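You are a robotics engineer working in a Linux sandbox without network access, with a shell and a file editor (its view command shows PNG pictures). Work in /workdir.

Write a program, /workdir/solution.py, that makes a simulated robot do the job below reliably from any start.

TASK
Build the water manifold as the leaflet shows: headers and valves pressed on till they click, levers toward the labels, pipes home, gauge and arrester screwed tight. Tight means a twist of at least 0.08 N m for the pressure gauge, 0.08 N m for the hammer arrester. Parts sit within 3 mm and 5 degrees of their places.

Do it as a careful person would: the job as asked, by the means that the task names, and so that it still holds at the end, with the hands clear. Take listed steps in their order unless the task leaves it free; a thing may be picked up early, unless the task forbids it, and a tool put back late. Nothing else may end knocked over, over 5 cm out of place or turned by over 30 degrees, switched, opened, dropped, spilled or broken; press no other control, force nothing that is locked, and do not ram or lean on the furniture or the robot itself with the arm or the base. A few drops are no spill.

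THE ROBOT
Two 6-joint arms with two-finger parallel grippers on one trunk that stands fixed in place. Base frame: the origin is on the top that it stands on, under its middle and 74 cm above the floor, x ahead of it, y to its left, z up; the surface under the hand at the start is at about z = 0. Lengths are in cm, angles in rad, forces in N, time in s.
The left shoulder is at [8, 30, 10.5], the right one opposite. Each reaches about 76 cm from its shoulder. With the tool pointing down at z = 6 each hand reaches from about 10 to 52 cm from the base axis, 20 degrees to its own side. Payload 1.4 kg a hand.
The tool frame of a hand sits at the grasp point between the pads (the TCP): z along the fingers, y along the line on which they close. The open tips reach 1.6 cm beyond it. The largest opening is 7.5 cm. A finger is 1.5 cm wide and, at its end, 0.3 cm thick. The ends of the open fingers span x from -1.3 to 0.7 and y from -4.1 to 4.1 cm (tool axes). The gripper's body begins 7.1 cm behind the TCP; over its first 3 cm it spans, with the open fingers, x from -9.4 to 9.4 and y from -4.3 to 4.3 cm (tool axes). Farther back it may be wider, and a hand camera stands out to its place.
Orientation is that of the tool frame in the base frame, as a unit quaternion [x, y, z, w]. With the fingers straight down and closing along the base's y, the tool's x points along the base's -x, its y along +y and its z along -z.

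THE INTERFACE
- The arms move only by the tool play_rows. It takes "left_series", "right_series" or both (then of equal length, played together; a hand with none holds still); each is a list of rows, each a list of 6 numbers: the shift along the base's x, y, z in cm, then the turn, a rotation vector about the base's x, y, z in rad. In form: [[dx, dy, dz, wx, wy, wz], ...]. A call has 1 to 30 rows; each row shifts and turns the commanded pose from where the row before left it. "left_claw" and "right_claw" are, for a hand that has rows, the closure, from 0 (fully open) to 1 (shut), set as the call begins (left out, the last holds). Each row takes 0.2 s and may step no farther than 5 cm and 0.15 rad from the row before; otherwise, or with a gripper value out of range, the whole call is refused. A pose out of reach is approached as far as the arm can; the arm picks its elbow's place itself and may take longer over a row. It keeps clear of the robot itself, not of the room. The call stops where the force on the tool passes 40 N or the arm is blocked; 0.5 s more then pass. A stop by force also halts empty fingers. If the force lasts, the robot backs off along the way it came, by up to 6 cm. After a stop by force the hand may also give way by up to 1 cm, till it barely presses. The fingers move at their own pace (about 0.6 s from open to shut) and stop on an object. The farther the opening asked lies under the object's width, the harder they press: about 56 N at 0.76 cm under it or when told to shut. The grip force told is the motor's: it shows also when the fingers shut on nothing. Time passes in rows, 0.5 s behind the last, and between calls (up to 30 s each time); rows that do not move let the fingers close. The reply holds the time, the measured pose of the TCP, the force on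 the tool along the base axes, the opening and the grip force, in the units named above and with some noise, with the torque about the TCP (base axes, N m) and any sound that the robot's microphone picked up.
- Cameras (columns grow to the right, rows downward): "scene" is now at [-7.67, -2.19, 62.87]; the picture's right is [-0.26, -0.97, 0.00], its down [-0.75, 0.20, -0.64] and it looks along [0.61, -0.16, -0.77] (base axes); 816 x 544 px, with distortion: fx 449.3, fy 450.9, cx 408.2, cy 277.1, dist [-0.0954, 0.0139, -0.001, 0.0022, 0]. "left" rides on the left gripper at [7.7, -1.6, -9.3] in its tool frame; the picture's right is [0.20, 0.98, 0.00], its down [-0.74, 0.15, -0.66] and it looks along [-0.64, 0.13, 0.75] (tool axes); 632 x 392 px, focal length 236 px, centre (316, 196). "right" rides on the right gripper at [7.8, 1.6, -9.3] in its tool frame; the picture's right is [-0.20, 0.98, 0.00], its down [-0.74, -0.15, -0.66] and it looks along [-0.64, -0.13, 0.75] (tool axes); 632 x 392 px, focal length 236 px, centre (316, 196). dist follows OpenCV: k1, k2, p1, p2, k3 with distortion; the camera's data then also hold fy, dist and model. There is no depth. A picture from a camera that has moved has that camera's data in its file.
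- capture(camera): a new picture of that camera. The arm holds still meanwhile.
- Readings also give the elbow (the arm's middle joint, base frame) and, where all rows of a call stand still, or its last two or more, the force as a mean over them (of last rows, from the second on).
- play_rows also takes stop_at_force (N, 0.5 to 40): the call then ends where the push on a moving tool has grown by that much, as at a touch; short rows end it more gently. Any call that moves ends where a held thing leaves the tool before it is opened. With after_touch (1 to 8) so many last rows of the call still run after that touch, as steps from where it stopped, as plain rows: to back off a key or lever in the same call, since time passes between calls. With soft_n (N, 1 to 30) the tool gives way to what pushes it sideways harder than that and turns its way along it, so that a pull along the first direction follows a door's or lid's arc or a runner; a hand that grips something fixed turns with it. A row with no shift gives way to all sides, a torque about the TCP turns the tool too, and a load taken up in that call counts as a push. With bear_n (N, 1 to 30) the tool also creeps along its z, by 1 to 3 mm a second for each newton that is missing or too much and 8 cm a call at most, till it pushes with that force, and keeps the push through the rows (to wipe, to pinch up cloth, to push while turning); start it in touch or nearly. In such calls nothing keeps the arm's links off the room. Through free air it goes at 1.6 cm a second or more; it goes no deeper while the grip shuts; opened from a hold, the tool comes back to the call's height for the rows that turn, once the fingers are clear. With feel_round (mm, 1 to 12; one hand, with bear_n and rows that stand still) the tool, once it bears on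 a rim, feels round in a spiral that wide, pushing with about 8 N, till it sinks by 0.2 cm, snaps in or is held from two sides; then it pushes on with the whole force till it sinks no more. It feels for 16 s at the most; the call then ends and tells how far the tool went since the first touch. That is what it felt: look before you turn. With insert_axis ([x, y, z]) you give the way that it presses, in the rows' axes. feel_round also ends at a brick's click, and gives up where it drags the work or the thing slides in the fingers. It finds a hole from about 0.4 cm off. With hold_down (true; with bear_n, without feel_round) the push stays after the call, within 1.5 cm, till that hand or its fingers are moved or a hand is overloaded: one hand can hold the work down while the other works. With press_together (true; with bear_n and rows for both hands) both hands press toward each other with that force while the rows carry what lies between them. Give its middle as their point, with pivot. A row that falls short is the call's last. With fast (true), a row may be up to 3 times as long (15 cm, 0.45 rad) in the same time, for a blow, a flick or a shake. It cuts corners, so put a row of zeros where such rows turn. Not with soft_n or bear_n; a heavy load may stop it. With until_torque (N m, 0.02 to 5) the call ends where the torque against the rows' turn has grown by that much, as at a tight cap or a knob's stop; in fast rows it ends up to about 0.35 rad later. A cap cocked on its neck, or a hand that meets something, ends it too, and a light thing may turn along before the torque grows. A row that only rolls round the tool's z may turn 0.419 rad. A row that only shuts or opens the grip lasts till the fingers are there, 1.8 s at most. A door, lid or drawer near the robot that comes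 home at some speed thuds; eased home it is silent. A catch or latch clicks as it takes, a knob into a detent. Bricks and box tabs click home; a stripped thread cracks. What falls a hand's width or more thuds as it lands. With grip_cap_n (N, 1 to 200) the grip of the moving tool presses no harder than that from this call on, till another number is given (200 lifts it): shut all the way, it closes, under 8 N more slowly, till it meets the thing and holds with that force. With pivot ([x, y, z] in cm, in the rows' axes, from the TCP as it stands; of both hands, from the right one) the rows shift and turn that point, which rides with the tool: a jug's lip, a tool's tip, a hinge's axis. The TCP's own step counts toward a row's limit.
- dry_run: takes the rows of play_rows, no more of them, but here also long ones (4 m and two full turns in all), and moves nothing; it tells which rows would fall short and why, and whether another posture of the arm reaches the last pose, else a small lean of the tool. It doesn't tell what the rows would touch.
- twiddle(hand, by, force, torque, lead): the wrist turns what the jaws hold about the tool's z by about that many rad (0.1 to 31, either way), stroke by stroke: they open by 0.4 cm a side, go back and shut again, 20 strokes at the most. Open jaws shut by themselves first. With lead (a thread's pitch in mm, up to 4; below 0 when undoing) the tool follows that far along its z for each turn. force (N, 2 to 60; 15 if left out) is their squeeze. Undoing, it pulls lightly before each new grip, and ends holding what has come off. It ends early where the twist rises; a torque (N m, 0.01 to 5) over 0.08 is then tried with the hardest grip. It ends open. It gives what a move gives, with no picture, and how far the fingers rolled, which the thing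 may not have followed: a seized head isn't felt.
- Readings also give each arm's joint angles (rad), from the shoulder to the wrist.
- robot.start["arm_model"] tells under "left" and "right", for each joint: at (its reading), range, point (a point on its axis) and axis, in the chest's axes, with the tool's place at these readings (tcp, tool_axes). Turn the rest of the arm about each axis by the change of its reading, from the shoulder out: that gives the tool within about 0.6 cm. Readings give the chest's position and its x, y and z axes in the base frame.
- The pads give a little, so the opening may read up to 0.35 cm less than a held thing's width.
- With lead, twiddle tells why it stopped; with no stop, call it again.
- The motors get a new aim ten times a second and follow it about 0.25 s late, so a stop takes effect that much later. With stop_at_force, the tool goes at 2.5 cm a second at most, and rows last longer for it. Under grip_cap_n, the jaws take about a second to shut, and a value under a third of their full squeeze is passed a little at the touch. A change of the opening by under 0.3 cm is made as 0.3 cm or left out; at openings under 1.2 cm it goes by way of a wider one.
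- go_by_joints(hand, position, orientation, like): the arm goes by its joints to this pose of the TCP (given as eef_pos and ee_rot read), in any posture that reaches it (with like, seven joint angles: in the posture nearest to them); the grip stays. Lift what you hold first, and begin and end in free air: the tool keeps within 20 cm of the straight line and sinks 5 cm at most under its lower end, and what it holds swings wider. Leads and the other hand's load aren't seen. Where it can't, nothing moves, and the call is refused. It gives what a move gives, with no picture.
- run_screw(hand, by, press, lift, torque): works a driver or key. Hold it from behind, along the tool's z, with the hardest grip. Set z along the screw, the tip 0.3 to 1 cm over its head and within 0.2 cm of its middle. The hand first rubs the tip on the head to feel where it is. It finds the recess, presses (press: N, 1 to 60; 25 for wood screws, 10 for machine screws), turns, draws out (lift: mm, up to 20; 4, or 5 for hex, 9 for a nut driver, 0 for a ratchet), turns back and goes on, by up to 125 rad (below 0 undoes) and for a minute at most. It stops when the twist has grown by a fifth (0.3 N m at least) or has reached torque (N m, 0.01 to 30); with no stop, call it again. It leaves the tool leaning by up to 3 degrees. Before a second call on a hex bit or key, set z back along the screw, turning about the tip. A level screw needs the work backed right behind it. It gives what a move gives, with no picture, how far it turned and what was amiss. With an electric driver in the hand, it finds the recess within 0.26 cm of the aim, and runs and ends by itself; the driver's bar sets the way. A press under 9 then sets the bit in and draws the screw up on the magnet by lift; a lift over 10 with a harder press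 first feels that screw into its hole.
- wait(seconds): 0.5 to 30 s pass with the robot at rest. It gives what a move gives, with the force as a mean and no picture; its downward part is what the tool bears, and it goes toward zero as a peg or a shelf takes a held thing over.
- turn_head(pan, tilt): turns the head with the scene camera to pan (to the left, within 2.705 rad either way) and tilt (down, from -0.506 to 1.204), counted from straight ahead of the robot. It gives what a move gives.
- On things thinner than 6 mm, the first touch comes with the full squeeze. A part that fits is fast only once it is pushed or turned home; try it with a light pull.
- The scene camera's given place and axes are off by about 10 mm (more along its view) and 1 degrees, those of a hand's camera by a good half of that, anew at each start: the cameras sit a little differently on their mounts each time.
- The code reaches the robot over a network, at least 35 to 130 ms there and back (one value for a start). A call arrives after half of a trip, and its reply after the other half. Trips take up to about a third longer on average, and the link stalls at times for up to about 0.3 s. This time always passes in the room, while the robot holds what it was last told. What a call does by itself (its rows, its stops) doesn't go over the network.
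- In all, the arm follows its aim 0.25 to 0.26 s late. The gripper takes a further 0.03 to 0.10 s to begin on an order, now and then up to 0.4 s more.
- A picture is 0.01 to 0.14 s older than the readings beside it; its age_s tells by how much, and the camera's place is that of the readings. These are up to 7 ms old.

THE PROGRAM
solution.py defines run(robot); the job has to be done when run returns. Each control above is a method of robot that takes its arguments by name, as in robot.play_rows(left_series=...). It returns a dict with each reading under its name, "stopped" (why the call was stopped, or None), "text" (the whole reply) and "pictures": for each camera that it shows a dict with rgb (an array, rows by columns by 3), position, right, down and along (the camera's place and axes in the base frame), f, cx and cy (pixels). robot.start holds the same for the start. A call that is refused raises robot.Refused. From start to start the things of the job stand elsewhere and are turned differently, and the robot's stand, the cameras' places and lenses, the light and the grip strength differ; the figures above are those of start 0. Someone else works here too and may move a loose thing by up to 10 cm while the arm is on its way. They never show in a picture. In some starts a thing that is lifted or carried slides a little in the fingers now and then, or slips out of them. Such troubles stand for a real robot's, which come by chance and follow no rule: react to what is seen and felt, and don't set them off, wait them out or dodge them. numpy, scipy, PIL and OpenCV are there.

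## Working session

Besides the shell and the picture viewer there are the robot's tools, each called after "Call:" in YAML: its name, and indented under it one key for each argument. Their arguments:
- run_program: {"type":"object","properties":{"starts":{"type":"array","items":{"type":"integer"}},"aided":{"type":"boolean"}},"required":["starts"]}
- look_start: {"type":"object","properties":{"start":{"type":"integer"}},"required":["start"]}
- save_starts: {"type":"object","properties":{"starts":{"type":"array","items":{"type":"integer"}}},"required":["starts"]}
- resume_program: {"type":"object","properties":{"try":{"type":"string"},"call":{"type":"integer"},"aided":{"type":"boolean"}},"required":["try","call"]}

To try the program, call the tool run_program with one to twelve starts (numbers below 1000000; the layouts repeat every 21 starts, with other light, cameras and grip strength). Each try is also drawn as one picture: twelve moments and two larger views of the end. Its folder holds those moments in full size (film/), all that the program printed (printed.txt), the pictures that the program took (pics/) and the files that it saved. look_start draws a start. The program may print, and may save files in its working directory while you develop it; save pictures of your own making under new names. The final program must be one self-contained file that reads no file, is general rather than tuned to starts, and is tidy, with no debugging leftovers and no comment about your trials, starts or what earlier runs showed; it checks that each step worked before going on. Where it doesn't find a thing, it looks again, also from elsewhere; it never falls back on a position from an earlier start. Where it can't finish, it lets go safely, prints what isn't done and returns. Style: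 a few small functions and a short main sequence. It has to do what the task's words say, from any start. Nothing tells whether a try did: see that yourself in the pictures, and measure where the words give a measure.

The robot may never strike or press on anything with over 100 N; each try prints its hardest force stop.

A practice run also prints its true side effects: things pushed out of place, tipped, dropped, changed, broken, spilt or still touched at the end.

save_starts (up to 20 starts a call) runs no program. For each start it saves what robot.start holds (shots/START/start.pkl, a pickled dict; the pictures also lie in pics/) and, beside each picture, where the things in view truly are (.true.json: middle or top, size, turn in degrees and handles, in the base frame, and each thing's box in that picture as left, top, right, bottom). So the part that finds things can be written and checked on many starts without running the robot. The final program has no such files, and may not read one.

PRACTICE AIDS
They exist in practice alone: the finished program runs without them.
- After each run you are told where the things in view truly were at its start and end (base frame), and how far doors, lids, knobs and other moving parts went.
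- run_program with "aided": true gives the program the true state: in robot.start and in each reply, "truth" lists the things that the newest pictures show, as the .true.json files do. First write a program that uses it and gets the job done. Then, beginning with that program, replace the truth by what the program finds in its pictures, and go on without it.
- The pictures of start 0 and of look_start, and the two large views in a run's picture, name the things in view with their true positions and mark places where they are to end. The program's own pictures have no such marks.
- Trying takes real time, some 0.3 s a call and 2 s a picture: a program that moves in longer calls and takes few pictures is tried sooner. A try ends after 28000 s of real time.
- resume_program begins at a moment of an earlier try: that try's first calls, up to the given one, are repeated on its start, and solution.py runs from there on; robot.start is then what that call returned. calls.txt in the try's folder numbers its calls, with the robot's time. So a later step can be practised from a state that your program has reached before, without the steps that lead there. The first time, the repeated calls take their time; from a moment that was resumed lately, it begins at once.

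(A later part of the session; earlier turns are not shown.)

```bash
cd /workdir; cat src/10_math.py src/15_kin.py src/20_body.py src/30_kit.py
```

```text
"""Builds the kitchen water manifold. Lengths are in cm and angles in rad; poses are 4 x 4 matrices."""
from dataclasses import dataclass
from functools import cached_property, lru_cache
from itertools import product
from types import SimpleNamespace

import cv2
import numpy as np
from scipy.optimize import least_squares
from scipy.spatial import ConvexHull
from scipy.spatial.transform import Rotation

# ---------------------------------------------------------------- poses

EX, EY, EZ = np.eye(3)
HERE = np.eye(4)
DEG = np.pi / 180
norm = np.linalg.norm


def unit(v):
    v = np.asarray(v, float)
    return v / (norm(v) + 1e-12)


def rot(v):
    a = norm(v) + 1e-12
    x, y, z = np.asarray(v) / a
    K = np.array([[0, -z, y], [z, 0, -x], [-y, x, 0]])
    return np.eye(3) + np.sin(a) * K + (1 - np.cos(a)) * K @ K


def rotvec(R):
    return Rotation.from_matrix(R).as_rotvec()


def pose(R, p=(0, 0, 0)):
    T = np.eye(4)
    T[:3, :3], T[:3, 3] = R, p
    return T


def shift(p):
    return pose(np.eye(3), p)


def turn(v, about=(0, 0, 0)):
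    R = rot(v)
    return pose(R, about - R @ about)


def inv(T):
    return pose(T[:3, :3].T, -T[:3, :3].T @ T[:3, 3])


def apply(T, pts):
    return np.asarray(pts, float) @ T[:3, :3].T + T[:3, 3]


def frame(p, z, x):
    """The pose at p with this z axis, and its x axis as near to x as can be."""
    z = unit(z)
    x = unit(x - z * np.dot(x, z))
    return pose(np.column_stack([x, np.cross(z, x), z]), p)


def step_between(A, B):
    return np.r_[B[:3, 3] - A[:3, 3], rotvec(B[:3, :3] @ A[:3, :3].T)]


def angle(a, b):
    return np.arccos(np.clip(np.dot(unit(a), unit(b)), -1, 1))


# ---------------------------------------------------------------- kinematics

SIDE = {"left": -1.0, "right": 1.0}
Q_LOW = np.array([-2.583, -1.536, 0.035, -1.536, 0.035, -2.059])
Q_HIGH = np.array([3.019, 2.059, 3.054, 1.536, 3.107, 2.059])
UPPER, FORE, FORE_BEND = 26.4, np.hypot(24.5, 6.0), np.arctan2(6.0, 24.5)
WRIST, DOWN = np.array([-4.4, 0, -16.63]), np.diag([-1.0, 1.0, -1.0])


def links(hand, q):
    """The tool's pose, and the places of shoulder, elbow, fourth joint and wrist."""
    s = SIDE[hand]
    R1 = rot(EZ * s * q[0])
    shoulder = np.array([6.0, -30 * s, 10.5]) + 2 * R1[:, 0]
    elbow = shoulder + UPPER * R1 @ (np.sin(q[1]), 0, np.cos(q[1]))
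    fourth = elbow + FORE * R1 @ (np.sin(q[1] + q[2] - FORE_BEND), 0, np.cos(q[1] + q[2] - FORE_BEND))
    R4 = R1 @ rot(EY * (q[1] + q[2] + q[3] - np.pi))
    wrist = fourth - 7.4 * R4[:, 2]
    R = R4 @ rot(-EX * s * (q[4] - np.pi / 2)) @ rot(-EZ * s * q[5]) @ DOWN
    return pose(R, wrist - R @ WRIST), (shoulder, elbow, fourth, wrist)


def forward(hand, q):
    return links(hand, q)[0]


def inverse(hand, T):
    """The joint angles for a tool pose, or for an array of them; nan where it is out of reach."""
    s, R = SIDE[hand], T[..., :3, :3] @ DOWN
    x, y, z = np.moveaxis(T[..., :3, :3] @ WRIST + T[..., :3, 3] - (6.0, -30 * s, 10.5), -1, 0)
    yaw = np.arctan2(y, x)
    cos, sin = np.cos(yaw)[..., None], np.sin(yaw)[..., None]
    ahead, aside = cos * R[..., 0, :] + sin * R[..., 1, :], cos * R[..., 1, :] - sin * R[..., 0, :]
    pitch, lean = np.arctan2(ahead[..., 2], R[..., 2, 2]), np.arcsin(np.clip(aside[..., 2], -1, 1))
    u, v = np.hypot(x, y) - 2 + 7.4 * np.sin(pitch), z + 7.4 * np.cos(pitch)
    c = (u * u + v * v - UPPER ** 2 - FORE ** 2) / (2 * UPPER * FORE)
    bend = np.arccos(np.where(abs(c) < 1, c, np.nan))
    q2, q3 = np.arctan2(u, v) - np.arctan2(FORE * np.sin(bend), UPPER + FORE * c), bend + FORE_BEND
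    roll = np.arctan2(aside[..., 0], aside[..., 1])
    return np.stack([s * yaw, q2, q3, pitch + np.pi - q2 - q3, np.pi / 2 + s * lean, -s * roll], -1)


def leeway(q):
    """How far postures are from the joints' limits and from a stretched elbow."""
    return np.nan_to_num(np.minimum(np.minimum(q - Q_LOW, Q_HIGH - q).min(-1), q[..., 2] - FORE_BEND - 0.25), nan=-9)


# ---------------------------------------------------------------- shapes

# Each colour as (lightness, warmth, greenness); the last one stands for any background.
COLOURS = {"brass": (0, 1, 0.55), "copper": (0, 1, -0.48), "red": (0, 1, -1.4), "blue": (0, -0.5, -0.15),
           "wood": (0, 0.55, 0), "grey": (0, 0, 0), "white": (0.35, 0.15, 0), "dark": (-0.35, 0.1, 0),
           "cream": (0.3, 0.28, 0.14), "any": (0, 0.4, 0)}
BRASS, COPPER, RED, BLUE, WOOD, GREY, WHITE, DARK, CREAM, ANY = range(len(COLOURS))
SHADES = np.array(list(COLOURS.values()), np.float32)
ALONG_X, ALONG_Y = turn(90 * DEG * EY), turn(-90 * DEG * EX)


def lathe(outline, T=HERE, sides=24):
    """Corners of a round solid with this (radius, height) outline."""
    a = (np.arange(sides) + 0.5) * 2 * np.pi / sides
    k = 2 / (1 + np.cos(np.pi / sides))
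    return apply(T, np.vstack([np.c_[k * r * np.cos(a), k * r * np.sin(a), 0 * a + z] for r, z in outline]))


def rod(r, z0, z1, T=HERE, sides=24):
    return lathe([(r, z0), (r, z1)], T, sides)


def box(x, y, z, bevel=0.0):
    lo, hi = np.array([x, y, z], float).T
    signs = np.array(list(product((-1, 1), repeat=3)))
    cuts = bevel * (1 - np.eye(3)) if bevel else [0.0]
    return np.vstack([(lo + hi) / 2 + signs * ((hi - lo) / 2 - cut) for cut in cuts])


class Body:
    """A rigid thing made of convex solids, each given as (colour, corners)."""

    def __init__(self, solids):
        self.solids = solids
        self.colour = np.array([c for c, _ in solids])
        self.verts = np.vstack([p for _, p in solids])
        planes, edges, first, v0, f0 = [], [], [], 0, 0
        for k, (_, pts) in enumerate(solids):
            hull = ConvexHull(pts)
            eq, face = np.unique(hull.equations.round(5), axis=0, return_inverse=True)
            face = face.ravel()
            i, j = np.nonzero(face[:, None] < face[hull.neighbors])
            edges.append(np.c_[hull.simplices[i, (j + 1) % 3] + v0, hull.simplices[i, (j + 2) % 3] + v0,
                               face[i] + f0, face[hull.neighbors[i, j]] + f0, 0 * i + k])
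            planes.append(eq)
            first.append(f0)
            v0, f0 = v0 + len(pts), f0 + len(eq)
        self.planes, self.edges = np.vstack(planes).astype(np.float32), np.vstack(edges)
        self.first = np.array(first)
        self.lo, self.hi = self.verts.min(0), self.verts.max(0)
        self.mid = (self.lo + self.hi) / 2

    def cast(self, eye, rays):
        """For each ray, how far along it the body begins (inf if it misses) and with which solid."""
        far, solid = np.full(len(rays), np.inf), np.zeros(len(rays), int)
        a, b = (self.lo - eye) / (rays + 1e-12), (self.hi - eye) / (rays + 1e-12)
        near = np.maximum(np.minimum(a, b).max(1), 0) <= np.maximum(a, b).min(1)
        if near.any():
            slope = np.float32(rays[near]) @ self.planes[:, :3].T + np.float32(1e-12)
            t = -np.float32(self.planes[:, :3] @ eye + self.planes[:, 3]) / slope
            enter = np.maximum.reduceat(np.where(slope < 0, t, 0), self.first, axis=1)
            leave = np.minimum.reduceat(np.where(slope > 0, t, np.inf), self.first, axis=1)
            enter[enter >= leave] = np.inf
            far[near], solid[near] = enter.min(1), enter.argmin(1)
        return far, solid

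    def gap(self, pts, within=3.0):
        """About how far points lie outside the body; beyond 'within', its bounding box stands for it."""
        gap = norm(np.maximum(np.maximum(self.lo - pts, pts - self.hi), 0), axis=1)
        near = gap < within
        if near.any():
            d = np.float32(pts[near]) @ self.planes[:, :3].T + self.planes[:, 3]
            gap[near] = np.maximum.reduceat(d, self.first, axis=1).min(1)
        return gap

    @cached_property
    def wire(self):
        """Points along the edges, about half a centimetre apart."""
        a, b = self.verts[self.edges[:, 0]], self.verts[self.edges[:, 1]]
        pts = np.vstack([self.verts] + [np.linspace(p, q, int(norm(q - p) / 0.6) + 2) for p, q in zip(a, b)])
        return pts[np.unique((pts / 0.4).round(), axis=0, return_index=True)[1]]

    def rim(self, eye, spacing):
        """Points on the solids' outlines as seen from eye, with their edges."""
        facing = self.planes[:, :3] @ eye + self.planes[:, 3] > 0
        edges = self.edges[facing[self.edges[:, 2]] != facing[self.edges[:, 3]]]
        a, b = self.verts[edges[:, 0]], self.verts[edges[:, 1]]
        span = norm(np.cross(a - eye, b - eye), axis=1) / norm(a - eye, axis=1) / norm(b - eye, axis=1) + 1e-9
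        ends = np.cumsum(span)
        at = np.arange(spacing / 2, span.sum() - 1e-6, spacing)
        k = np.searchsorted(ends, at)
        return b[k] + (a - b)[k] * ((ends[k] - at) / span[k])[:, None], edges[k]


def clearance(things, scene, enough=3.0):
    """About the smallest gap between two scenes, each a list of (body, pose); 'enough' if it is wider."""
    least = enough
    for (a, A), (b, B) in product(things, scene):
        for p, q, T in ((a, b, inv(B) @ A), (b, a, inv(A) @ B)):
            pts = apply(T, p.verts)
            if max((pts.min(0) - q.hi).max(), (q.lo - pts.max(0)).max()) > least:
                break
            least = min(least, q.gap(apply(T, p.wire), max(least, 0.01)).min())
    return least


# ---------------------------------------------------------------- the kit
# A part's frame has its origin under the part and is turned as the part sits on the plate: x away from the
# labels, y toward the inlets. The plate's frame has its origin in the middle of its top.

PITCH = 5.5
BOARD_TOP, PLATE_TOP = 0.9, 1.8
COLD_ROW, HOT_ROW, FIRST_OUTLET = -3.5, 6.5, 8.8
RACK_HOLES = [(x, y, BOARD_TOP - PLATE_TOP) for x in (4.5, 11.5) for y in (-25, -31, -37)]


def stud_at(outlets):
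    return -PITCH * (outlets - 1) - 6.3


def header_body(band, outlets):
    axis, stud = shift(1.6 * EZ) @ ALONG_Y, stud_at(outlets)
    solids = [(COPPER, rod(1.4, stud + 4.6, 2.8, axis)), (band, rod(1.4, stud + 3.0, stud + 4.6, axis)),
              (COPPER, rod(1.4, stud + 1.4, stud + 3.0, axis)), (COPPER, rod(1.1, 5.6, 7.6, axis)),
              (BRASS, box((-1.6, 1.6), (2.8, 5.6), (0, 3.2), 0.2)),
              (BRASS, box((-1.6, 1.6), (stud - 1.4, stud + 1.4), (0, 3.2), 0.2)),
              (BRASS, rod(0.47, 3.2, 4.35, shift(stud * EY), 16))]
    for k in range(outlets):
        at = shift(-PITCH * k * EY)
        solids += [(COPPER, lathe([(0.78, 3.35), (0.78, 5.5), (0.68, 5.6)], at, 16)), (COPPER, rod(1, 2, 3.35, at, 16))]
    return Body(solids)


def valve_body(lever):
    return Body([(WHITE, rod(1.15, 0, 0.3)), (WHITE, rod(1.15, 6.5, 6.8)),
                 (BRASS, rod(1.16, 0.3, 2.4)), (BRASS, rod(1.16, 4.4, 6.5)),
                 (BRASS, lathe([(1.0, 2.4), (1.1, 3.4), (1.0, 4.4)], sides=16)),
                 (BRASS, rod(0.5, -1.8, -0.9, shift(3.4 * EZ) @ ALONG_X, 12)),
                 (lever, box((-2.22, -1.8), (-0.7, 0.7), (2.7, 6.4), 0.12))])


def plate_body():
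    def label(colour, x, y, height, width):
        return colour, box((x - height / 2, x + height / 2), (y - width / 2, y + width / 2), (-0.01, 0.005))

    solids = [(GREY, box((-10, 10), (-18, 18), (-0.4, 0)))]
    for row, outlets, colour in ((COLD_ROW, 4, BLUE), (HOT_ROW, 2, RED)):
        stud = FIRST_OUTLET + stud_at(outlets)
        solids += [label(CREAM, row - 3.8, FIRST_OUTLET - PITCH * k, 1.85, 4.65) for k in range(outlets)]
        solids += [label(colour, row - 3.8, stud, 2.0, 5.0)]
        prong = [(1.45, 0), (1.95, 0), (1.45, 2.13), (1.7, 2.72), (1.95, 2.72)]
        for y, side in product((FIRST_OUTLET + 2.2, stud + 2.0), (-1, 1)):
            solids.append((WHITE, np.array([(row + side * x, y + b, z) for x, z in prong for b in (-0.58, 0.58)])))
    return Body(solids)


def fixture_bodies():
    """What comes with the plate, in its frame: table, board, pipe rack, pegs and leaflet."""
    top = BOARD_TOP - PLATE_TOP
    pegs = [(x, y) for x in (-12.5, -5) for y in (-24, -31, -38)] + [(-6, 38), (6, 38)]
    leaflet = [(x, y, z) for x, z in ((17.6, -PLATE_TOP), (30, 26), (42, -PLATE_TOP)) for y in (-21, 21)]
    return [Body([solid]) for solid in (
        (WOOD, box((-46, 38), (-58, 58), (-6, -PLATE_TOP))), (WOOD, box((-17.5, 17.5), (-44, 44), (-PLATE_TOP, top))),
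        (WOOD, box((2.5, 13.5), (-39.5, -22.5), (top, top + 1.8))), (WHITE, np.array(leaflet)),
        *((WOOD, rod(0.65, top, top + 1.0, shift((x, y, 0)), 8)) for x, y in pegs))]


@lru_cache(None)
def finger_body(width):
    """The fingers and the palm, in the tool's frame."""
    levels = ((1.6, 0, 0.3, -0.43), (-0.74, 0.03, 0.66, -2.37), (-5.2, 0.42, 2.45, -6.7), (-6.1, 0.45, 2.45, -7.7))
    solids = []
    for side in (-1, 1):
        rings = [[(x, side * (width / 2 + y), z) for x in (0.7, back) for y in ys] for z, *ys, back in levels]
        solids += [(DARK, np.array(a + b)) for a, b in zip(rings, rings[1:])]
    return Body(solids + [(ANY, box((-9.4, 0.75), (-width / 2 - 2.5, -width / 2 + 2.5), (-7.4, -6.2))),
                          (ANY, box((-9.4, -4), (width / 2 - 2.5, width / 2 + 2.5), (-7.4, -6.2))),
                          (ANY, box((-7.5, -1.2), (-4.9, 4.9), (-10.1, -7)))])


@lru_cache(None)
def hand_body(width):
    """All of the hand, with its camera and wrist."""
    return Body(finger_body(width).solids + [(ANY, box((6, 9.4), (-3.2, 3.2), (-13, -7.1))),
                                             (ANY, box((-9.4, 9.4), (-4.3, 4.3), (-15, -10.1))),
                                             (ANY, rod(4, -20.5, -15, shift(WRIST[0] * EX), 8))])


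@dataclass(eq=False)
class Kind:
    """A sort of part: its shape, the colour to look for, and the ways in which it may rest."""
    name: str
    family: str
    body: Body
    key: int
    rests: tuple
    weight: float
    round: bool = False


FIXTURES = fixture_bodies()
LINKS = [Body([(DARK, rod(4.2, -3.5, length + 3.5, sides=8))]) for length in (7, UPPER, FORE, 7.4)]
TRUNK = [(Body([(DARK, solid)]), HERE) for solid in (
    rod(3, 0, 60, shift((-3, 0, 0)), 8), box((-6, 7), (-25, 25), (0, 3)),
    *(rod(6, 0, 8, shift((6, y, 0)), 12) for y in (-30, 30)))]
UPRIGHT, ON_END = HERE, turn(np.pi * EX)
HEADER_RESTS = (UPRIGHT, ALONG_X, inv(ALONG_X))
VALVE_RESTS = (turn(-13 * DEG * EY) @ ALONG_Y, turn(-167 * DEG * EY) @ ALONG_Y, UPRIGHT, ON_END)
NUT = (BRASS, rod(1.03, 0, 1.3))
PLATE = Kind("mounting plate", "plate", plate_body(), BLUE, (UPRIGHT,), 0)
COLD = Kind("cold water header", "header", header_body(BLUE, 4), BLUE, HEADER_RESTS, 6.3)
HOT = Kind("hot water header", "header", header_body(RED, 2), RED, HEADER_RESTS, 5.2)
GAUGE = Kind("pressure gauge", "gauge", Body([
    (WHITE, rod(2.29, 4.5, 4.6, sides=36)), (DARK, rod(2.5, 2.4, 4.55, sides=36)), NUT,
    (BRASS, rod(0.52, 1.3, 2.4, sides=12))]), GREY, (UPRIGHT, ON_END, ALONG_X), 1.4, True)
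ARRESTER = Kind("hammer arrester", "arrester", Body([
    (COPPER, lathe([(0.8, 1.3), (1.24, 2.0), (1.24, 8.45), (0.37, 9.4)])), NUT]), COPPER, (ALONG_X, UPRIGHT), 1.6, True)
BLUE_VALVE, RED_VALVE = (Kind(name + " lever valve", "valve", valve_body(colour), BRASS, VALVE_RESTS, 1.3)
                         for name, colour in (("blue", BLUE), ("red", RED)))
BLUE_PIPE, RED_PIPE, WHITE_PIPE = (
    Kind(name + " plastic pipe", "pipe", Body([(colour, rod(0.8, 0, 9))]), min(colour, GREY), (UPRIGHT, ALONG_X), 0.1, True)
    for name, colour in (("blue", BLUE), ("red", RED), ("white", WHITE)))
```

```bash
cd /workdir; cat src/40_view.py src/45_find.py src/50_arm.py src/55_seats.py
```

```text
# ---------------------------------------------------------------- pictures
# A scene is a list of (body, pose).

class View:
    """An undistorted picture; T is the pose of its camera."""

    def __init__(self, pic):
        self.focal = np.array([pic["f"], pic.get("fy", pic["f"])])
        self.centre = np.array([pic["cx"] - 0.5, pic["cy"] - 0.5])
        rgb = np.ascontiguousarray(pic["rgb"])
        if "dist" in pic:
            K = np.vstack([np.c_[np.diag(self.focal), self.centre], EZ])
            rgb = cv2.undistort(rgb, K, np.asarray(pic["dist"], float))
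        self.rgb, self.size = np.float32(rgb), np.array(rgb.shape[1::-1])
        axes = np.column_stack([pic["right"], pic["down"], pic["along"]])
        self.T = pose(Rotation.from_matrix(axes).as_matrix(), pic["position"])

    def project(self, pts, T=HERE):
        c = apply(inv(self.T) @ T, pts)
        return c[..., :2] / np.maximum(c[..., 2:], 0.5) * self.focal + self.centre

    def rays(self, uv):
        return np.c_[(uv - self.centre) / self.focal, np.ones(len(uv))] @ self.T[:3, :3].T

    def on_level(self, uv, z):
        d = self.rays(uv)
        return self.T[:3, 3] + d * ((z - self.T[2, 3]) / np.minimum(d[:, 2], -1e-3))[:, None]

    def grid(self, step):
        return np.mgrid[step // 2:self.size[0]:step, step // 2:self.size[1]:step].reshape(2, -1).T

    def inside(self, uv, border=4):
        return ((uv > border) & (uv < self.size - 1 - border)).all(-1)

    def sample(self, image, uv):
        uv = np.clip(uv + 0.5, 0, self.size - 1).astype(int)
        return image[uv[..., 1], uv[..., 0]]

    def cast(self, scene, uv):
        """What these pixels should show: depth, number of the solid (0 on: of the first body) and colour."""
        rays, count = self.rays(uv), 0
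        far, solid, colour = np.full(len(uv), np.inf), np.full(len(uv), -1), np.full(len(uv), ANY)
        for body, T in scene:
            d, k = body.cast(apply(inv(T), self.T[:3, 3]), rays @ T[:3, :3])
            hit = d < far
            far[hit], solid[hit], colour[hit] = d[hit], count + k[hit], body.colour[k[hit]]
            count += len(body.solids)
        return far, solid, colour

    def balance(self, scene):
        """Works out shades that don't depend on the light, taking the wood and the plate as the standard."""
        mix = np.float32([[1 / 6] * 3, [1, 0, -1], [-2.34, 4, -1.66]])
        shade = cv2.transform(np.log(cv2.GaussianBlur(self.rgb, (0, 0), 0.6) + 10), mix)
        uv = self.grid(20)
        colour = self.cast(scene, uv)[2]
        known = (colour == WOOD) | (colour == GREY)
        shade -= np.median((self.sample(shade, uv) - SHADES[colour])[known if known.sum() > 20 else ...], 0)
        self.shade = np.clip(shade, np.float32([-9, -0.5, -1.4]), np.float32([9, 1, 0.56]))
        self.glint = np.clip((self.rgb.min(2) - 170) / 50, 0, 1)
        hues = np.vstack([SHADES[:GREY, 1:], [(0.15, 0)]]).astype(np.float32)
        self.hue = np.argmin([(self.shade[..., 1] - a) ** 2 + (self.shade[..., 2] - b) ** 2 for a, b in hues], 0)
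        return self

    def outline(self, body, T, others, spacing=3.0):
        """The visible points of a body's outline, with their normals and the colours on either side."""
        pts, edges = body.rim(apply(inv(T), self.T[:3, 3]), spacing / self.focal[0])
        uv, depth = self.project(pts, T), apply(inv(self.T) @ T, pts)[:, 2]
        ok = self.inside(uv) & (depth > 2)
        pts, edges, uv, depth = pts[ok], edges[ok], uv[ok], depth[ok]
        along = self.project(pts + 0.01 * (body.verts[edges[:, 1]] - body.verts[edges[:, 0]]), T) - uv
        out = self.project(pts + 0.01 * (body.planes[edges[:, 2], :3] + body.planes[edges[:, 3], :3]), T) - uv
        n = along[:, ::-1] * (1, -1)
        n *= (np.sign((n * out).sum(1)) / (norm(n, axis=1) + 1e-12))[:, None]
        far, solid, colour = (a.reshape(2, -1) for a in self.cast([(body, T), *others], np.r_[uv - 1.2 * n, uv + 1.2 * n]))
        ok = (solid[0] == edges[:, 4]) & (far[1] > depth - 0.3) & (colour[0] != colour[1])
        return SimpleNamespace(pts=pts[ok], uv=uv[ok], n=n[ok], inner=colour[0][ok], outer=colour[1][ok])

    def edges_near(self, line, reach):
        """How far along its normal the real edge lies from each outline point, and how clear it is."""
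        s, rows = np.arange(-reach - 3, reach + 3.01, 0.5), np.arange(len(line.uv))
        xy = np.float32(line.uv[:, None] + s[:, None] * line.n[:, None])
        aside = np.float32(line.n[:, None, ::-1] * (1, -1))

        def profile(image):
            return sum(cv2.remap(image, xy + k * aside, None, cv2.INTER_LINEAR, borderMode=cv2.BORDER_REPLICATE)
                       for k in (-1, 0, 1)) / 3

        def fall(f, w):
            c, n = np.cumsum(f, 1) - f / 2, f.shape[1]
            return (2 * c[:, 6:n - 6] - c[:, 6 - w:n - 6 - w] - c[:, 6 + w:n - 6 + w]) / w

        shade, shiny = profile(self.shade), (line.inner <= COPPER) & ~np.isin(line.outer, (WHITE, CREAM))
        shade += (SHADES[line.inner][:, None] - shade) * (profile(self.glint) * shiny[:, None])[..., None]
        contrast = SHADES[line.inner] - SHADES[line.outer]
        clear = (fall(shade, 5) * (contrast / norm(contrast, axis=1)[:, None])[:, None]).sum(2)
        s = s[6:-6]
        k = np.argmax(clear * np.exp(-0.5 * (s / reach) ** 2), 1)
        rgb = profile(self.rgb)
        sharp = (fall(rgb, 3) * fall(rgb, 6)[rows, k][:, None]).sum(2)
        j = np.clip(np.argmax(np.where(abs(np.arange(len(s)) - k[:, None]) <= 2, sharp, -1e9), 1), 1, len(s) - 2)
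        a, b, c = sharp[rows, j - 1], sharp[rows, j], sharp[rows, j + 1]
        return s[j] + 0.5 * np.clip(0.5 * (a - c) / np.minimum(a - 2 * b + c, -1e-6), -1, 1), clear[rows, k]


def fit(view, body, T, others, spread, reaches=(7, 4, 3, 2, 2), pivot=None, start=None):
    """Moves a body from T until its outline lies on the picture's edges. spread tells how far it may be from
    T (shifts and turns about pivot, in the view's frame). Returns the pose, the share of the outline that
    matches, and the number of outline points."""
    pivot = apply(T, body.mid) if pivot is None else pivot
    guess, T = T, T if start is None else start
    for reach in reaches:
        line = view.outline(body, T, others)
        if len(line.uv) < 8:
            return SimpleNamespace(T=T, match=0.0, count=0, info=np.zeros((6, 6)))
        offset, clear = view.edges_near(line, reach)
        pts = apply(T, line.pts)
        c = apply(inv(view.T), pts)
        slope = np.c_[line.n, -(line.n * c[:, :2]).sum(1) / c[:, 2]] * view.focal[0] / c[:, 2:] @ view.T[:3, :3].T
        moved = T @ inv(guess)
        J = np.c_[slope, np.cross(pts - apply(moved, pivot), slope)]
        gone = np.r_[apply(moved, pivot) - pivot, rotvec(moved[:3, :3])]
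        prior, x = np.diag((reach / np.asarray(spread)) ** 2), np.zeros(6)
        for width in (0.8, 0.6, 0.4, 0.3, 0.3):
            w = (clear > 0.1) / (1 + ((offset - J @ x) / (reach * width)) ** 2)
            info = J.T @ (w[:, None] * J)
            x = np.linalg.solve(info + prior, J.T @ (w * offset) - prior @ gone)
        T = shift(x[:3]) @ turn(x[3:], apply(moved, pivot)) @ T
    match = np.mean((abs(offset - J @ x) < 1.0) & (clear > 0.1))
    return SimpleNamespace(T=T, match=match, count=len(pts), info=info / reach ** 2)


def likeliest(view, body, T, others, moves, count=3):
    """The few of these moves of a body that bring its outline onto the picture's edges best."""
    line = view.outline(body, T, others, 5.0)
    if len(line.uv) < 8:
        return []
    uv = view.project(apply(T, line.pts) @ moves[:, :3, :3].transpose(0, 2, 1) + moves[:, None, :3, 3])
    shade, contrast = cv2.GaussianBlur(view.shade, (0, 0), 1.3), SHADES[line.inner] - SHADES[line.outer]
    inner, outer = (view.sample(shade, uv + side * line.n) for side in (-2.5, 2.5))
    score = np.clip(((inner - outer) * contrast / norm(contrast, axis=1)[:, None]).sum(2), -0.2, 0.4).mean(1)
    found = []
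    for _ in range(count):
        found.append(score.argmax())
        score[norm(uv - uv[found[-1]], axis=2).mean(1) < 7] = -9
    return [moves[k] @ T for k in found]


def track(view, body, T, others, spread, reach=20):
    """Like fit, for a body that may be as many as reach pixels from where it is expected in the picture."""
    eye, ray = view.T[:3, 3], unit(apply(T, body.mid) - view.T[:3, 3])
    steps = np.arange(-reach, reach + 1, 2) / view.focal[0]
    swings = np.array([turn(frame(eye, ray, view.T[:3, 0])[:3, :2] @ v, eye) for v in product(steps, steps)])
    fits = [fit(view, body, T, others, spread, start=start) for start in [T] + likeliest(view, body, T, others, swings)]
    return max(fits, key=lambda f: f.match * min(f.count, 40))


# ---------------------------------------------------------------- finding parts

@dataclass(eq=False)
class Part:
    kind: Kind
    T: np.ndarray
    match: float = 1.0
    seen_close: bool = False

    @property
    def place(self):
        return apply(self.T, self.kind.body.mid)


@lru_cache(None)
def core_points(kind):
    """Points along the middle of each solid, with their hues."""
    pts, hues = [], []
    for colour, corners in kind.body.solids:
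        lo, hi = corners.min(0), corners.max(0)
        half = np.maximum((hi - lo) / 2 - max(0.5, (hi - lo).min() / 2), 0)
        axes = [np.linspace(-h, h, 1 + min(int(1.5 * h), 4)) if h > 0.7 else [0] for h in half]
        pts += [(lo + hi) / 2 + p for p in product(*axes)]
        hues += [min(colour, GREY)] * (len(pts) - len(hues))
    return np.array(pts), np.array(hues)


@lru_cache(None)
def stencil(kind, rest):
    """For a way of resting: the pose about an anchor of the key colour, the anchor's height, and marks
    (point, hue, weight) that tell where a hue should show and, by weights below zero, where it shouldn't."""
    pts, hues = core_points(kind)
    T = shift(-apply(kind.rests[rest], pts[hues == kind.key].mean(0))) @ kind.rests[rest]
    verts = apply(T, kind.body.verts)
    weights = 1 / np.sqrt(np.bincount(hues)[hues])
    a = np.arange(0, 2 * np.pi, np.pi / 6)
    ways = np.c_[np.cos(a), np.sin(a), 0 * a]
    level = verts[np.argmax(verts @ ways.T, 0)] * (1, 1, 0) + 0.9 * ways
    main = np.bincount(hues).argmax()
    marks = np.r_[apply(T, pts), level], np.r_[hues, [main] * 12], np.r_[weights / weights.sum(), [-0.06] * 12]
    return T, -verts[:, 2].min(), marks


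def guesses(view, kind, seeds, ground, count):
    """Rough poses of a kind whose marks agree with the picture, anchored at the seed pixels; the best first."""
    maps = np.stack([cv2.GaussianBlur(np.float32(view.hue == hue), (0, 0), 1.2) for hue in range(GREY + 1)], -1)
    found = []
    for rest, R in enumerate(kind.rests):
        T, height, (marks, hues, weights) = stencil(kind, rest)
        spots = view.on_level(seeds, BOARD_TOP + height)
        spots = view.on_level(seeds, ground(spots) + height)
        spots = spots[np.unique((spots / 0.5).round(), axis=0, return_index=True)[1]]
        steps = 1 if kind.round and abs(R[2, 2]) > 0.9 else max(24, int(3 * norm(kind.body.hi - kind.body.lo)))
        turns = [turn(EZ * 2 * np.pi * k / steps) for k in range(steps)]
        score = np.zeros((steps, len(spots)))
        for k, Z in enumerate(turns):
            uv = np.clip(view.project(spots[:, None] + apply(Z, marks)) + 0.5, 0, view.size - 1).astype(int)
            score[k] = maps[uv[..., 1], uv[..., 0], hues] @ weights
        for _ in range(count if len(spots) else 0):
            k, i = np.unravel_index(score.argmax(), score.shape)
            if score[k, i] < 0.25:
                break
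            found.append((score[k, i], shift(spots[i]) @ turns[k] @ T))
            alike = abs((np.arange(steps) - k + steps // 2) % steps - steps // 2) <= steps // 6
            score[np.ix_(alike, norm(spots - spots[i], axis=1) < 2.2)] = 0
    return found


def colour_match(view, part, others):
    """The pixels within a part's outline, and how well their hues agree with it, all colours counting alike."""
    uv = view.project(part.kind.body.verts, part.T)
    lo, hi = np.maximum(uv.min(0), 0), np.minimum(uv.max(0), view.size - 1)
    step = max(1.0, np.sqrt(np.prod(np.maximum(hi - lo, 0)) / 1200))
    uv = np.mgrid[lo[0]:hi[0]:step, lo[1]:hi[1]:step].reshape(2, -1).T
    _, solid, colour = view.cast([(part.kind.body, part.T), *others], uv)
    own = (solid >= 0) & (solid < len(part.kind.body.solids))
    if own.sum() < 10:
        return uv[own], 0.0
    hue, want = view.sample(view.hue, uv[own]), np.minimum(colour[own], GREY)
    lit = np.clip(view.sample(view.shade, uv[own])[:, 0] / (SHADES[colour[own], 0] * 0.5 + 1e-6), 0, 1)
    right = np.select([hue == want, (want <= COPPER) & (view.sample(view.glint, uv[own]) > 0.5),
                       (want + hue == COPPER + RED) & (hue * want > 0), (want == GREY) & (hue == WOOD)],
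                      [np.where(colour[own] >= WHITE, lit, 1), 1, 0.6, 0.4])
    weights = 1 / np.sqrt(np.bincount(colour[own])[colour[own]])
    unseen = {colour for colour, _ in part.kind.body.solids if colour in (RED, BLUE)} - set(want[right > 0])
    return uv[own], right @ weights / weights.sum() * (0.7 if unseen else 1)


def overlap(a, b):
    """Whether two parts would take up the same room."""
    return any((p.kind.body.gap(apply(inv(p.T) @ q.T, core_points(q.kind)[0]), 1.0) < 0.05).any()
               for p, q in ((a, b), (b, a)))


def alike(a, b):
    corners = box(*np.c_[a.kind.body.lo, a.kind.body.hi]) * (EZ if a.kind.round else 1)
    return a.kind is b.kind and norm(apply(a.T, corners) - apply(b.T, corners), axis=1).max() < 1.0


def find(view, kinds, others, ground, region, hints=(), count=8):
    """The parts of these kinds that a picture shows within region (a test for points), the clearest first.
    hints are parts that may be there."""
    uv, rough = view.grid(2), list(hints)
    uv = uv[region(view.on_level(uv, 3.0))]
    for key in sorted({kind.key for kind in kinds}):
        seeds = uv[view.sample(cv2.erode(np.uint8(view.hue == key), np.ones((2, 2))), uv) > 0]
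        seeds = seeds[np.unique((view.on_level(seeds, 3.0) / 0.4).round(), axis=0, return_index=True)[1]]
        seeds = seeds[np.isin(view.cast(others, seeds)[2], (WOOD, ANY) + (GREY,) * (key != GREY))]
        rough += [Part(kind, T, score) for kind in kinds if kind.key == key and len(seeds)
                  for score, T in guesses(view, kind, seeds, ground, count)]
    fitted = []
    for guess in sorted(rough, key=lambda p: -p.match - (p in hints)):
        if any(alike(guess, part) for part, *_ in fitted) or colour_match(view, guess, others)[1] < 0.3:
            continue
        size = norm(guess.kind.body.hi - guess.kind.body.lo)
        near = [(body, T) for body, T in others if hides(view, body, T, guess.place, size / 2 + 2)]
        f = fit(view, guess.kind.body, guess.T, near, (1.5, 1.5, 0.4, 1.5 / size, 1.5 / size, 0.4))
        if f.match > 0.4 and f.count > max(10, 0.4 * len(view.outline(guess.kind.body, f.T, []).uv)):
            part = Part(guess.kind, f.T)
            pixels, agreement = colour_match(view, part, near)
            part.match = f.match * agreement
            fitted.append((part, pixels, (part.match - (0.1 if guess in hints else 0.2)) * f.count ** 0.3))
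    kept = []
    for part, pixels, _ in sorted(fitted, key=lambda f: -f[2]):
        taken = np.isfinite(view.cast([(p.kind.body, p.T) for p in kept], pixels)[0])
        if part.match > 0.3 and taken.mean() < 0.4 and not any(overlap(part, other) for other in kept):
            kept.append(part)
    return kept


def hides(view, body, T, point, radius):
    """Whether a body may show in a picture within radius of a point."""
    eye, middle = view.T[:3, 3], apply(T, body.mid)
    spans = [np.arcsin(min(1.0, r / norm(p - eye))) for p, r in ((point, radius), (middle, norm(body.hi - body.mid)))]
    return max(spans) > 1.5 or angle(point - eye, middle - eye) < sum(spans)


# ---------------------------------------------------------------- the arms

OPEN = 7.5
BAND = np.array([0.007, 0.019, 0.020, 0.023, 0.017, 0.013])  # how far friction lets each joint trail its aim
STIFFNESS = np.array([8000, 8000, 8000, 1000, 1000, 1000])  # N cm a rad
PARKED = {"left": np.array([-0.55, 0.0, 1.75, 1.35, np.pi / 2, 0]), "right": np.array([-1.65, 0.35, 1.4, 1.35, np.pi / 2, 0])}


class Setback(Exception):
    """A step didn't work out."""


class Arm:
    """One arm. Postures q are joint angles as they are read; poses are true ones, as far as they are known."""

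    def __init__(self, robot, hand):
        self.robot, self.hand = robot, hand
        self.base, self.bias = HERE, np.zeros(6)
        self.tare, self.sag = 1.0, np.zeros(6)  # what the arm's own weight adds, in N at the tool and in each joint
        self.held, self.heard = None, []  # held is a Part, with its pose in the tool's frame
        self.note(robot.start)
        self.told_mount = self.mount = inv(self.told) @ View(robot.start["pictures"][hand]).T
        self.relax()

    def note(self, reply):
        self.reply, self.width = reply, reply[self.hand + "_width"]
        self.told = pose(Rotation.from_quat(reply[self.hand + "_ee_rot"]).as_matrix(), reply[self.hand + "_eef_pos"])

    @property
    def q(self):
        return inverse(self.hand, self.told)

    @property
    def pose(self):
        return self.pose_at(self.q)

    def pose_at(self, q):
        return self.base @ forward(self.hand, q + self.bias)

    def posture_for(self, T):
        return inverse(self.hand, inv(self.base) @ T) - self.bias

    def shape(self, q, first_link=0):
        """The arm in a posture as a scene: the hand, what it holds, and the links from first_link on."""
        T, joints = links(self.hand, q + self.bias)
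        T, joints = self.base @ T, apply(self.base, [joints[0] - 7 * EZ, *joints])
        load = [(self.held.kind.body, T @ self.held.T)] if self.held else []
        bones = [(body, frame(a, b - a, np.cross(b - a, (1, 2, 0.1)))) for body, a, b in zip(LINKS, joints, joints[1:])]
        return [(hand_body(round(self.width, 1)), T), *load, *bones[first_link:]]

    def capture(self):
        """A picture from the hand's camera, placed in the tool's frame."""
        view = View(self.robot.capture(camera=self.hand)["pictures"][self.hand])
        self.told, view.T = view.T @ inv(self.told_mount), self.mount
        return view

    def lead(self, q, point=(0, 0, 0)):
        """How far its aim must lead each of the soft joints to hold up one newton at a point of the tool's frame."""
        heights = np.array([apply(forward(self.hand, q + e), point)[2] for e in 1e-4 * np.eye(7, 6)])
        return (heights[:6] - heights[6]) / 1e-4 / STIFFNESS

    def aim_for(self, q, push=0.0):
        """The command that keeps the arm in a posture, bearing its load and pushing down with a force."""
        load = self.held.kind.weight * self.lead(q, self.held.place) if self.held else 0
        aim = q + load + (self.tare - push) * self.lead(q) + self.sag
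        return forward(self.hand, np.clip(aim, Q_LOW + 0.01, Q_HIGH - 0.01))

    def relax(self):
        """Aims the arm afresh at where it is, so that it presses on nothing."""
        self.aim = self.aim_for(self.q)
        self.note(self.robot.go_by_joints(hand=self.hand, position=self.aim[:3, 3].tolist(),
                                          orientation=Rotation.from_matrix(self.aim[:3, :3]).as_quat().tolist()))

    def rows(self, rows, **options):
        self.note(self.robot.play_rows(**{self.hand + "_series": np.asarray(rows, float).tolist()}, **options))
        self.heard += [line for line in self.reply["text"].splitlines() if line.startswith("heard")]
        return self.reply["stopped"] or "out of reach" in self.reply["text"] and "the arm is out of reach"

    def play(self, postures, push=0.0):
        """Aims at these postures one after the other."""
        rows = []
        for q in postures:
            T = self.aim_for(q, push)
            step, self.aim = step_between(self.aim, T), T
            count = 1 + int(max(norm(step[:3]) / 4.8, norm(step[3:]) / 0.145))
            rows += [step / count] * count
        for k in range(0, len(rows), 30):
            stopped = self.rows(rows[k:k + 30])
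            if stopped:
                self.relax()
                raise Setback(stopped)

    def follow(self, route, pace=1.0, push=0.0):
        """Goes smoothly through the postures of a route, leading each joint by its friction."""
        route = np.array([self.q, *route])
        if np.isnan(route).any():
            raise Setback("out of reach")
        lengths = np.r_[0, np.cumsum(abs(np.diff(route, axis=0) * (1.2, 1.2, 1, 0.8, 0.8, 0.7)).max(1) + 1e-6)]
        count = 3 + int(lengths[-1] / (0.075 * pace))
        at = lengths[-1] * (1 - np.cos(np.pi * np.arange(count + 1) / count)) / 2
        path = np.column_stack([np.interp(at, lengths, joint) for joint in route.T])
        way = np.diff(path, axis=0) / np.diff(at)[:, None] * min(lengths[-1], 0.2)
        self.play(path[1:] + 0.9 * BAND * np.tanh(way / 0.006), push)

    def slide(self, T, pace=0.6):
        """Goes to a pose along a straight line."""
        here = self.pose
        step = step_between(here, T)
        self.follow([self.posture_for(pose(rot(k * step[3:]) @ here[:3, :3], here[:3, 3] + k * step[:3]))
                     for k in (0.25, 0.5, 0.75, 1)], pace)

    def settle(self, T, free=True, shake=1.5, swings=7, push=0.0):
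        """Gets to a near pose exactly: a dying tremble frees the joints from their friction."""
        start, goal = self.q, self.posture_for(T)
        if np.isnan(goal).any():
            raise Setback("out of reach")
        tremble = np.outer(np.linspace(shake, 0.8, swings) * (-1) ** np.arange(swings), 1.07 * BAND * (1, 1, -1, 1, 1, 1))
        share = np.minimum(np.arange(1, 2 * swings + 1) / (1 if free else 1.4 * swings), 1)
        self.play([*(start + np.outer(share, goal - start) + np.repeat(tremble, 2, 0)), goal], push)
        if free:
            miss, lead = goal - self.q, self.lead(goal)
            extra = 0.5 * (miss / BAND ** 2) @ lead / ((lead / BAND ** 2) @ lead)
            self.tare = np.clip(self.tare + extra, -1, 3.5)
            self.sag = np.clip(self.sag + 0.7 * miss - extra * lead, -0.04, 0.04)

    def hold(self, part):
        self.held, self.sag = part, np.zeros(6)

    def set_width(self, width, **options):
        self.rows([np.zeros(6)], **{self.hand + "_claw": float(np.clip(1 - width / OPEN, 0, 1))}, **options)


def calibrate(arm, sightings):
    """Fits the joints' offsets, the arm's stand and its camera's mount to pictures of the plate."""
    def errors(x):
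        base, mount = shift(x[6:9]) @ turn(x[9:12], (30, -10, 0)), arm.finger_mount @ shift(x[12:15]) @ turn(x[15:])
        off = [s.weight @ step_between(s.plate, base @ forward(arm.hand, s.q + x[:6]) @ mount @ s.seen) for s in sightings]
        return np.concatenate([x / spread, *off]), base, mount

    spread = np.r_[[0.04] * 6, 1, 1, 0.3, 0.004, 0.004, 0.015, [0.08] * 3, [0.006] * 3]
    x = least_squares(lambda x: errors(x)[0], np.zeros(18), x_scale=spread, loss="soft_l1", f_scale=2).x
    arm.bias, (_, arm.base, arm.mount) = x[:6], errors(x)


# ---------------------------------------------------------------- the job, in the leaflet's order

NUT_SEAT, VALVE_SEAT, PIPE_SEAT = 3.3, 3.38, 8.05
ENTRY = {"header": 2.72, "gauge": 1.05, "arrester": 1.05, "valve": 2.25, "pipe": 2.1}  # how far each goes in


def outlet(kind, row, number, height):
    return Part(kind, shift((row, FIRST_OUTLET - PITCH * number, height)))


SEATS = [outlet(HOT, HOT_ROW, 0, 0), outlet(COLD, COLD_ROW, 0, 0),
         Part(ARRESTER, shift((HOT_ROW, FIRST_OUTLET + stud_at(2), NUT_SEAT))),
         Part(GAUGE, shift((COLD_ROW, FIRST_OUTLET + stud_at(4), NUT_SEAT))),
         *(outlet(RED_VALVE, HOT_ROW, k, VALVE_SEAT) for k in range(2)),
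         *(outlet(BLUE_VALVE, COLD_ROW, k, VALVE_SEAT) for k in range(4)),
         *(outlet(RED_PIPE, HOT_ROW, k, PIPE_SEAT) for k in range(2)),
         *(outlet(BLUE_PIPE, COLD_ROW, k, PIPE_SEAT) for k in range(3)), outlet(WHITE_PIPE, COLD_ROW, 3, PIPE_SEAT)]
```

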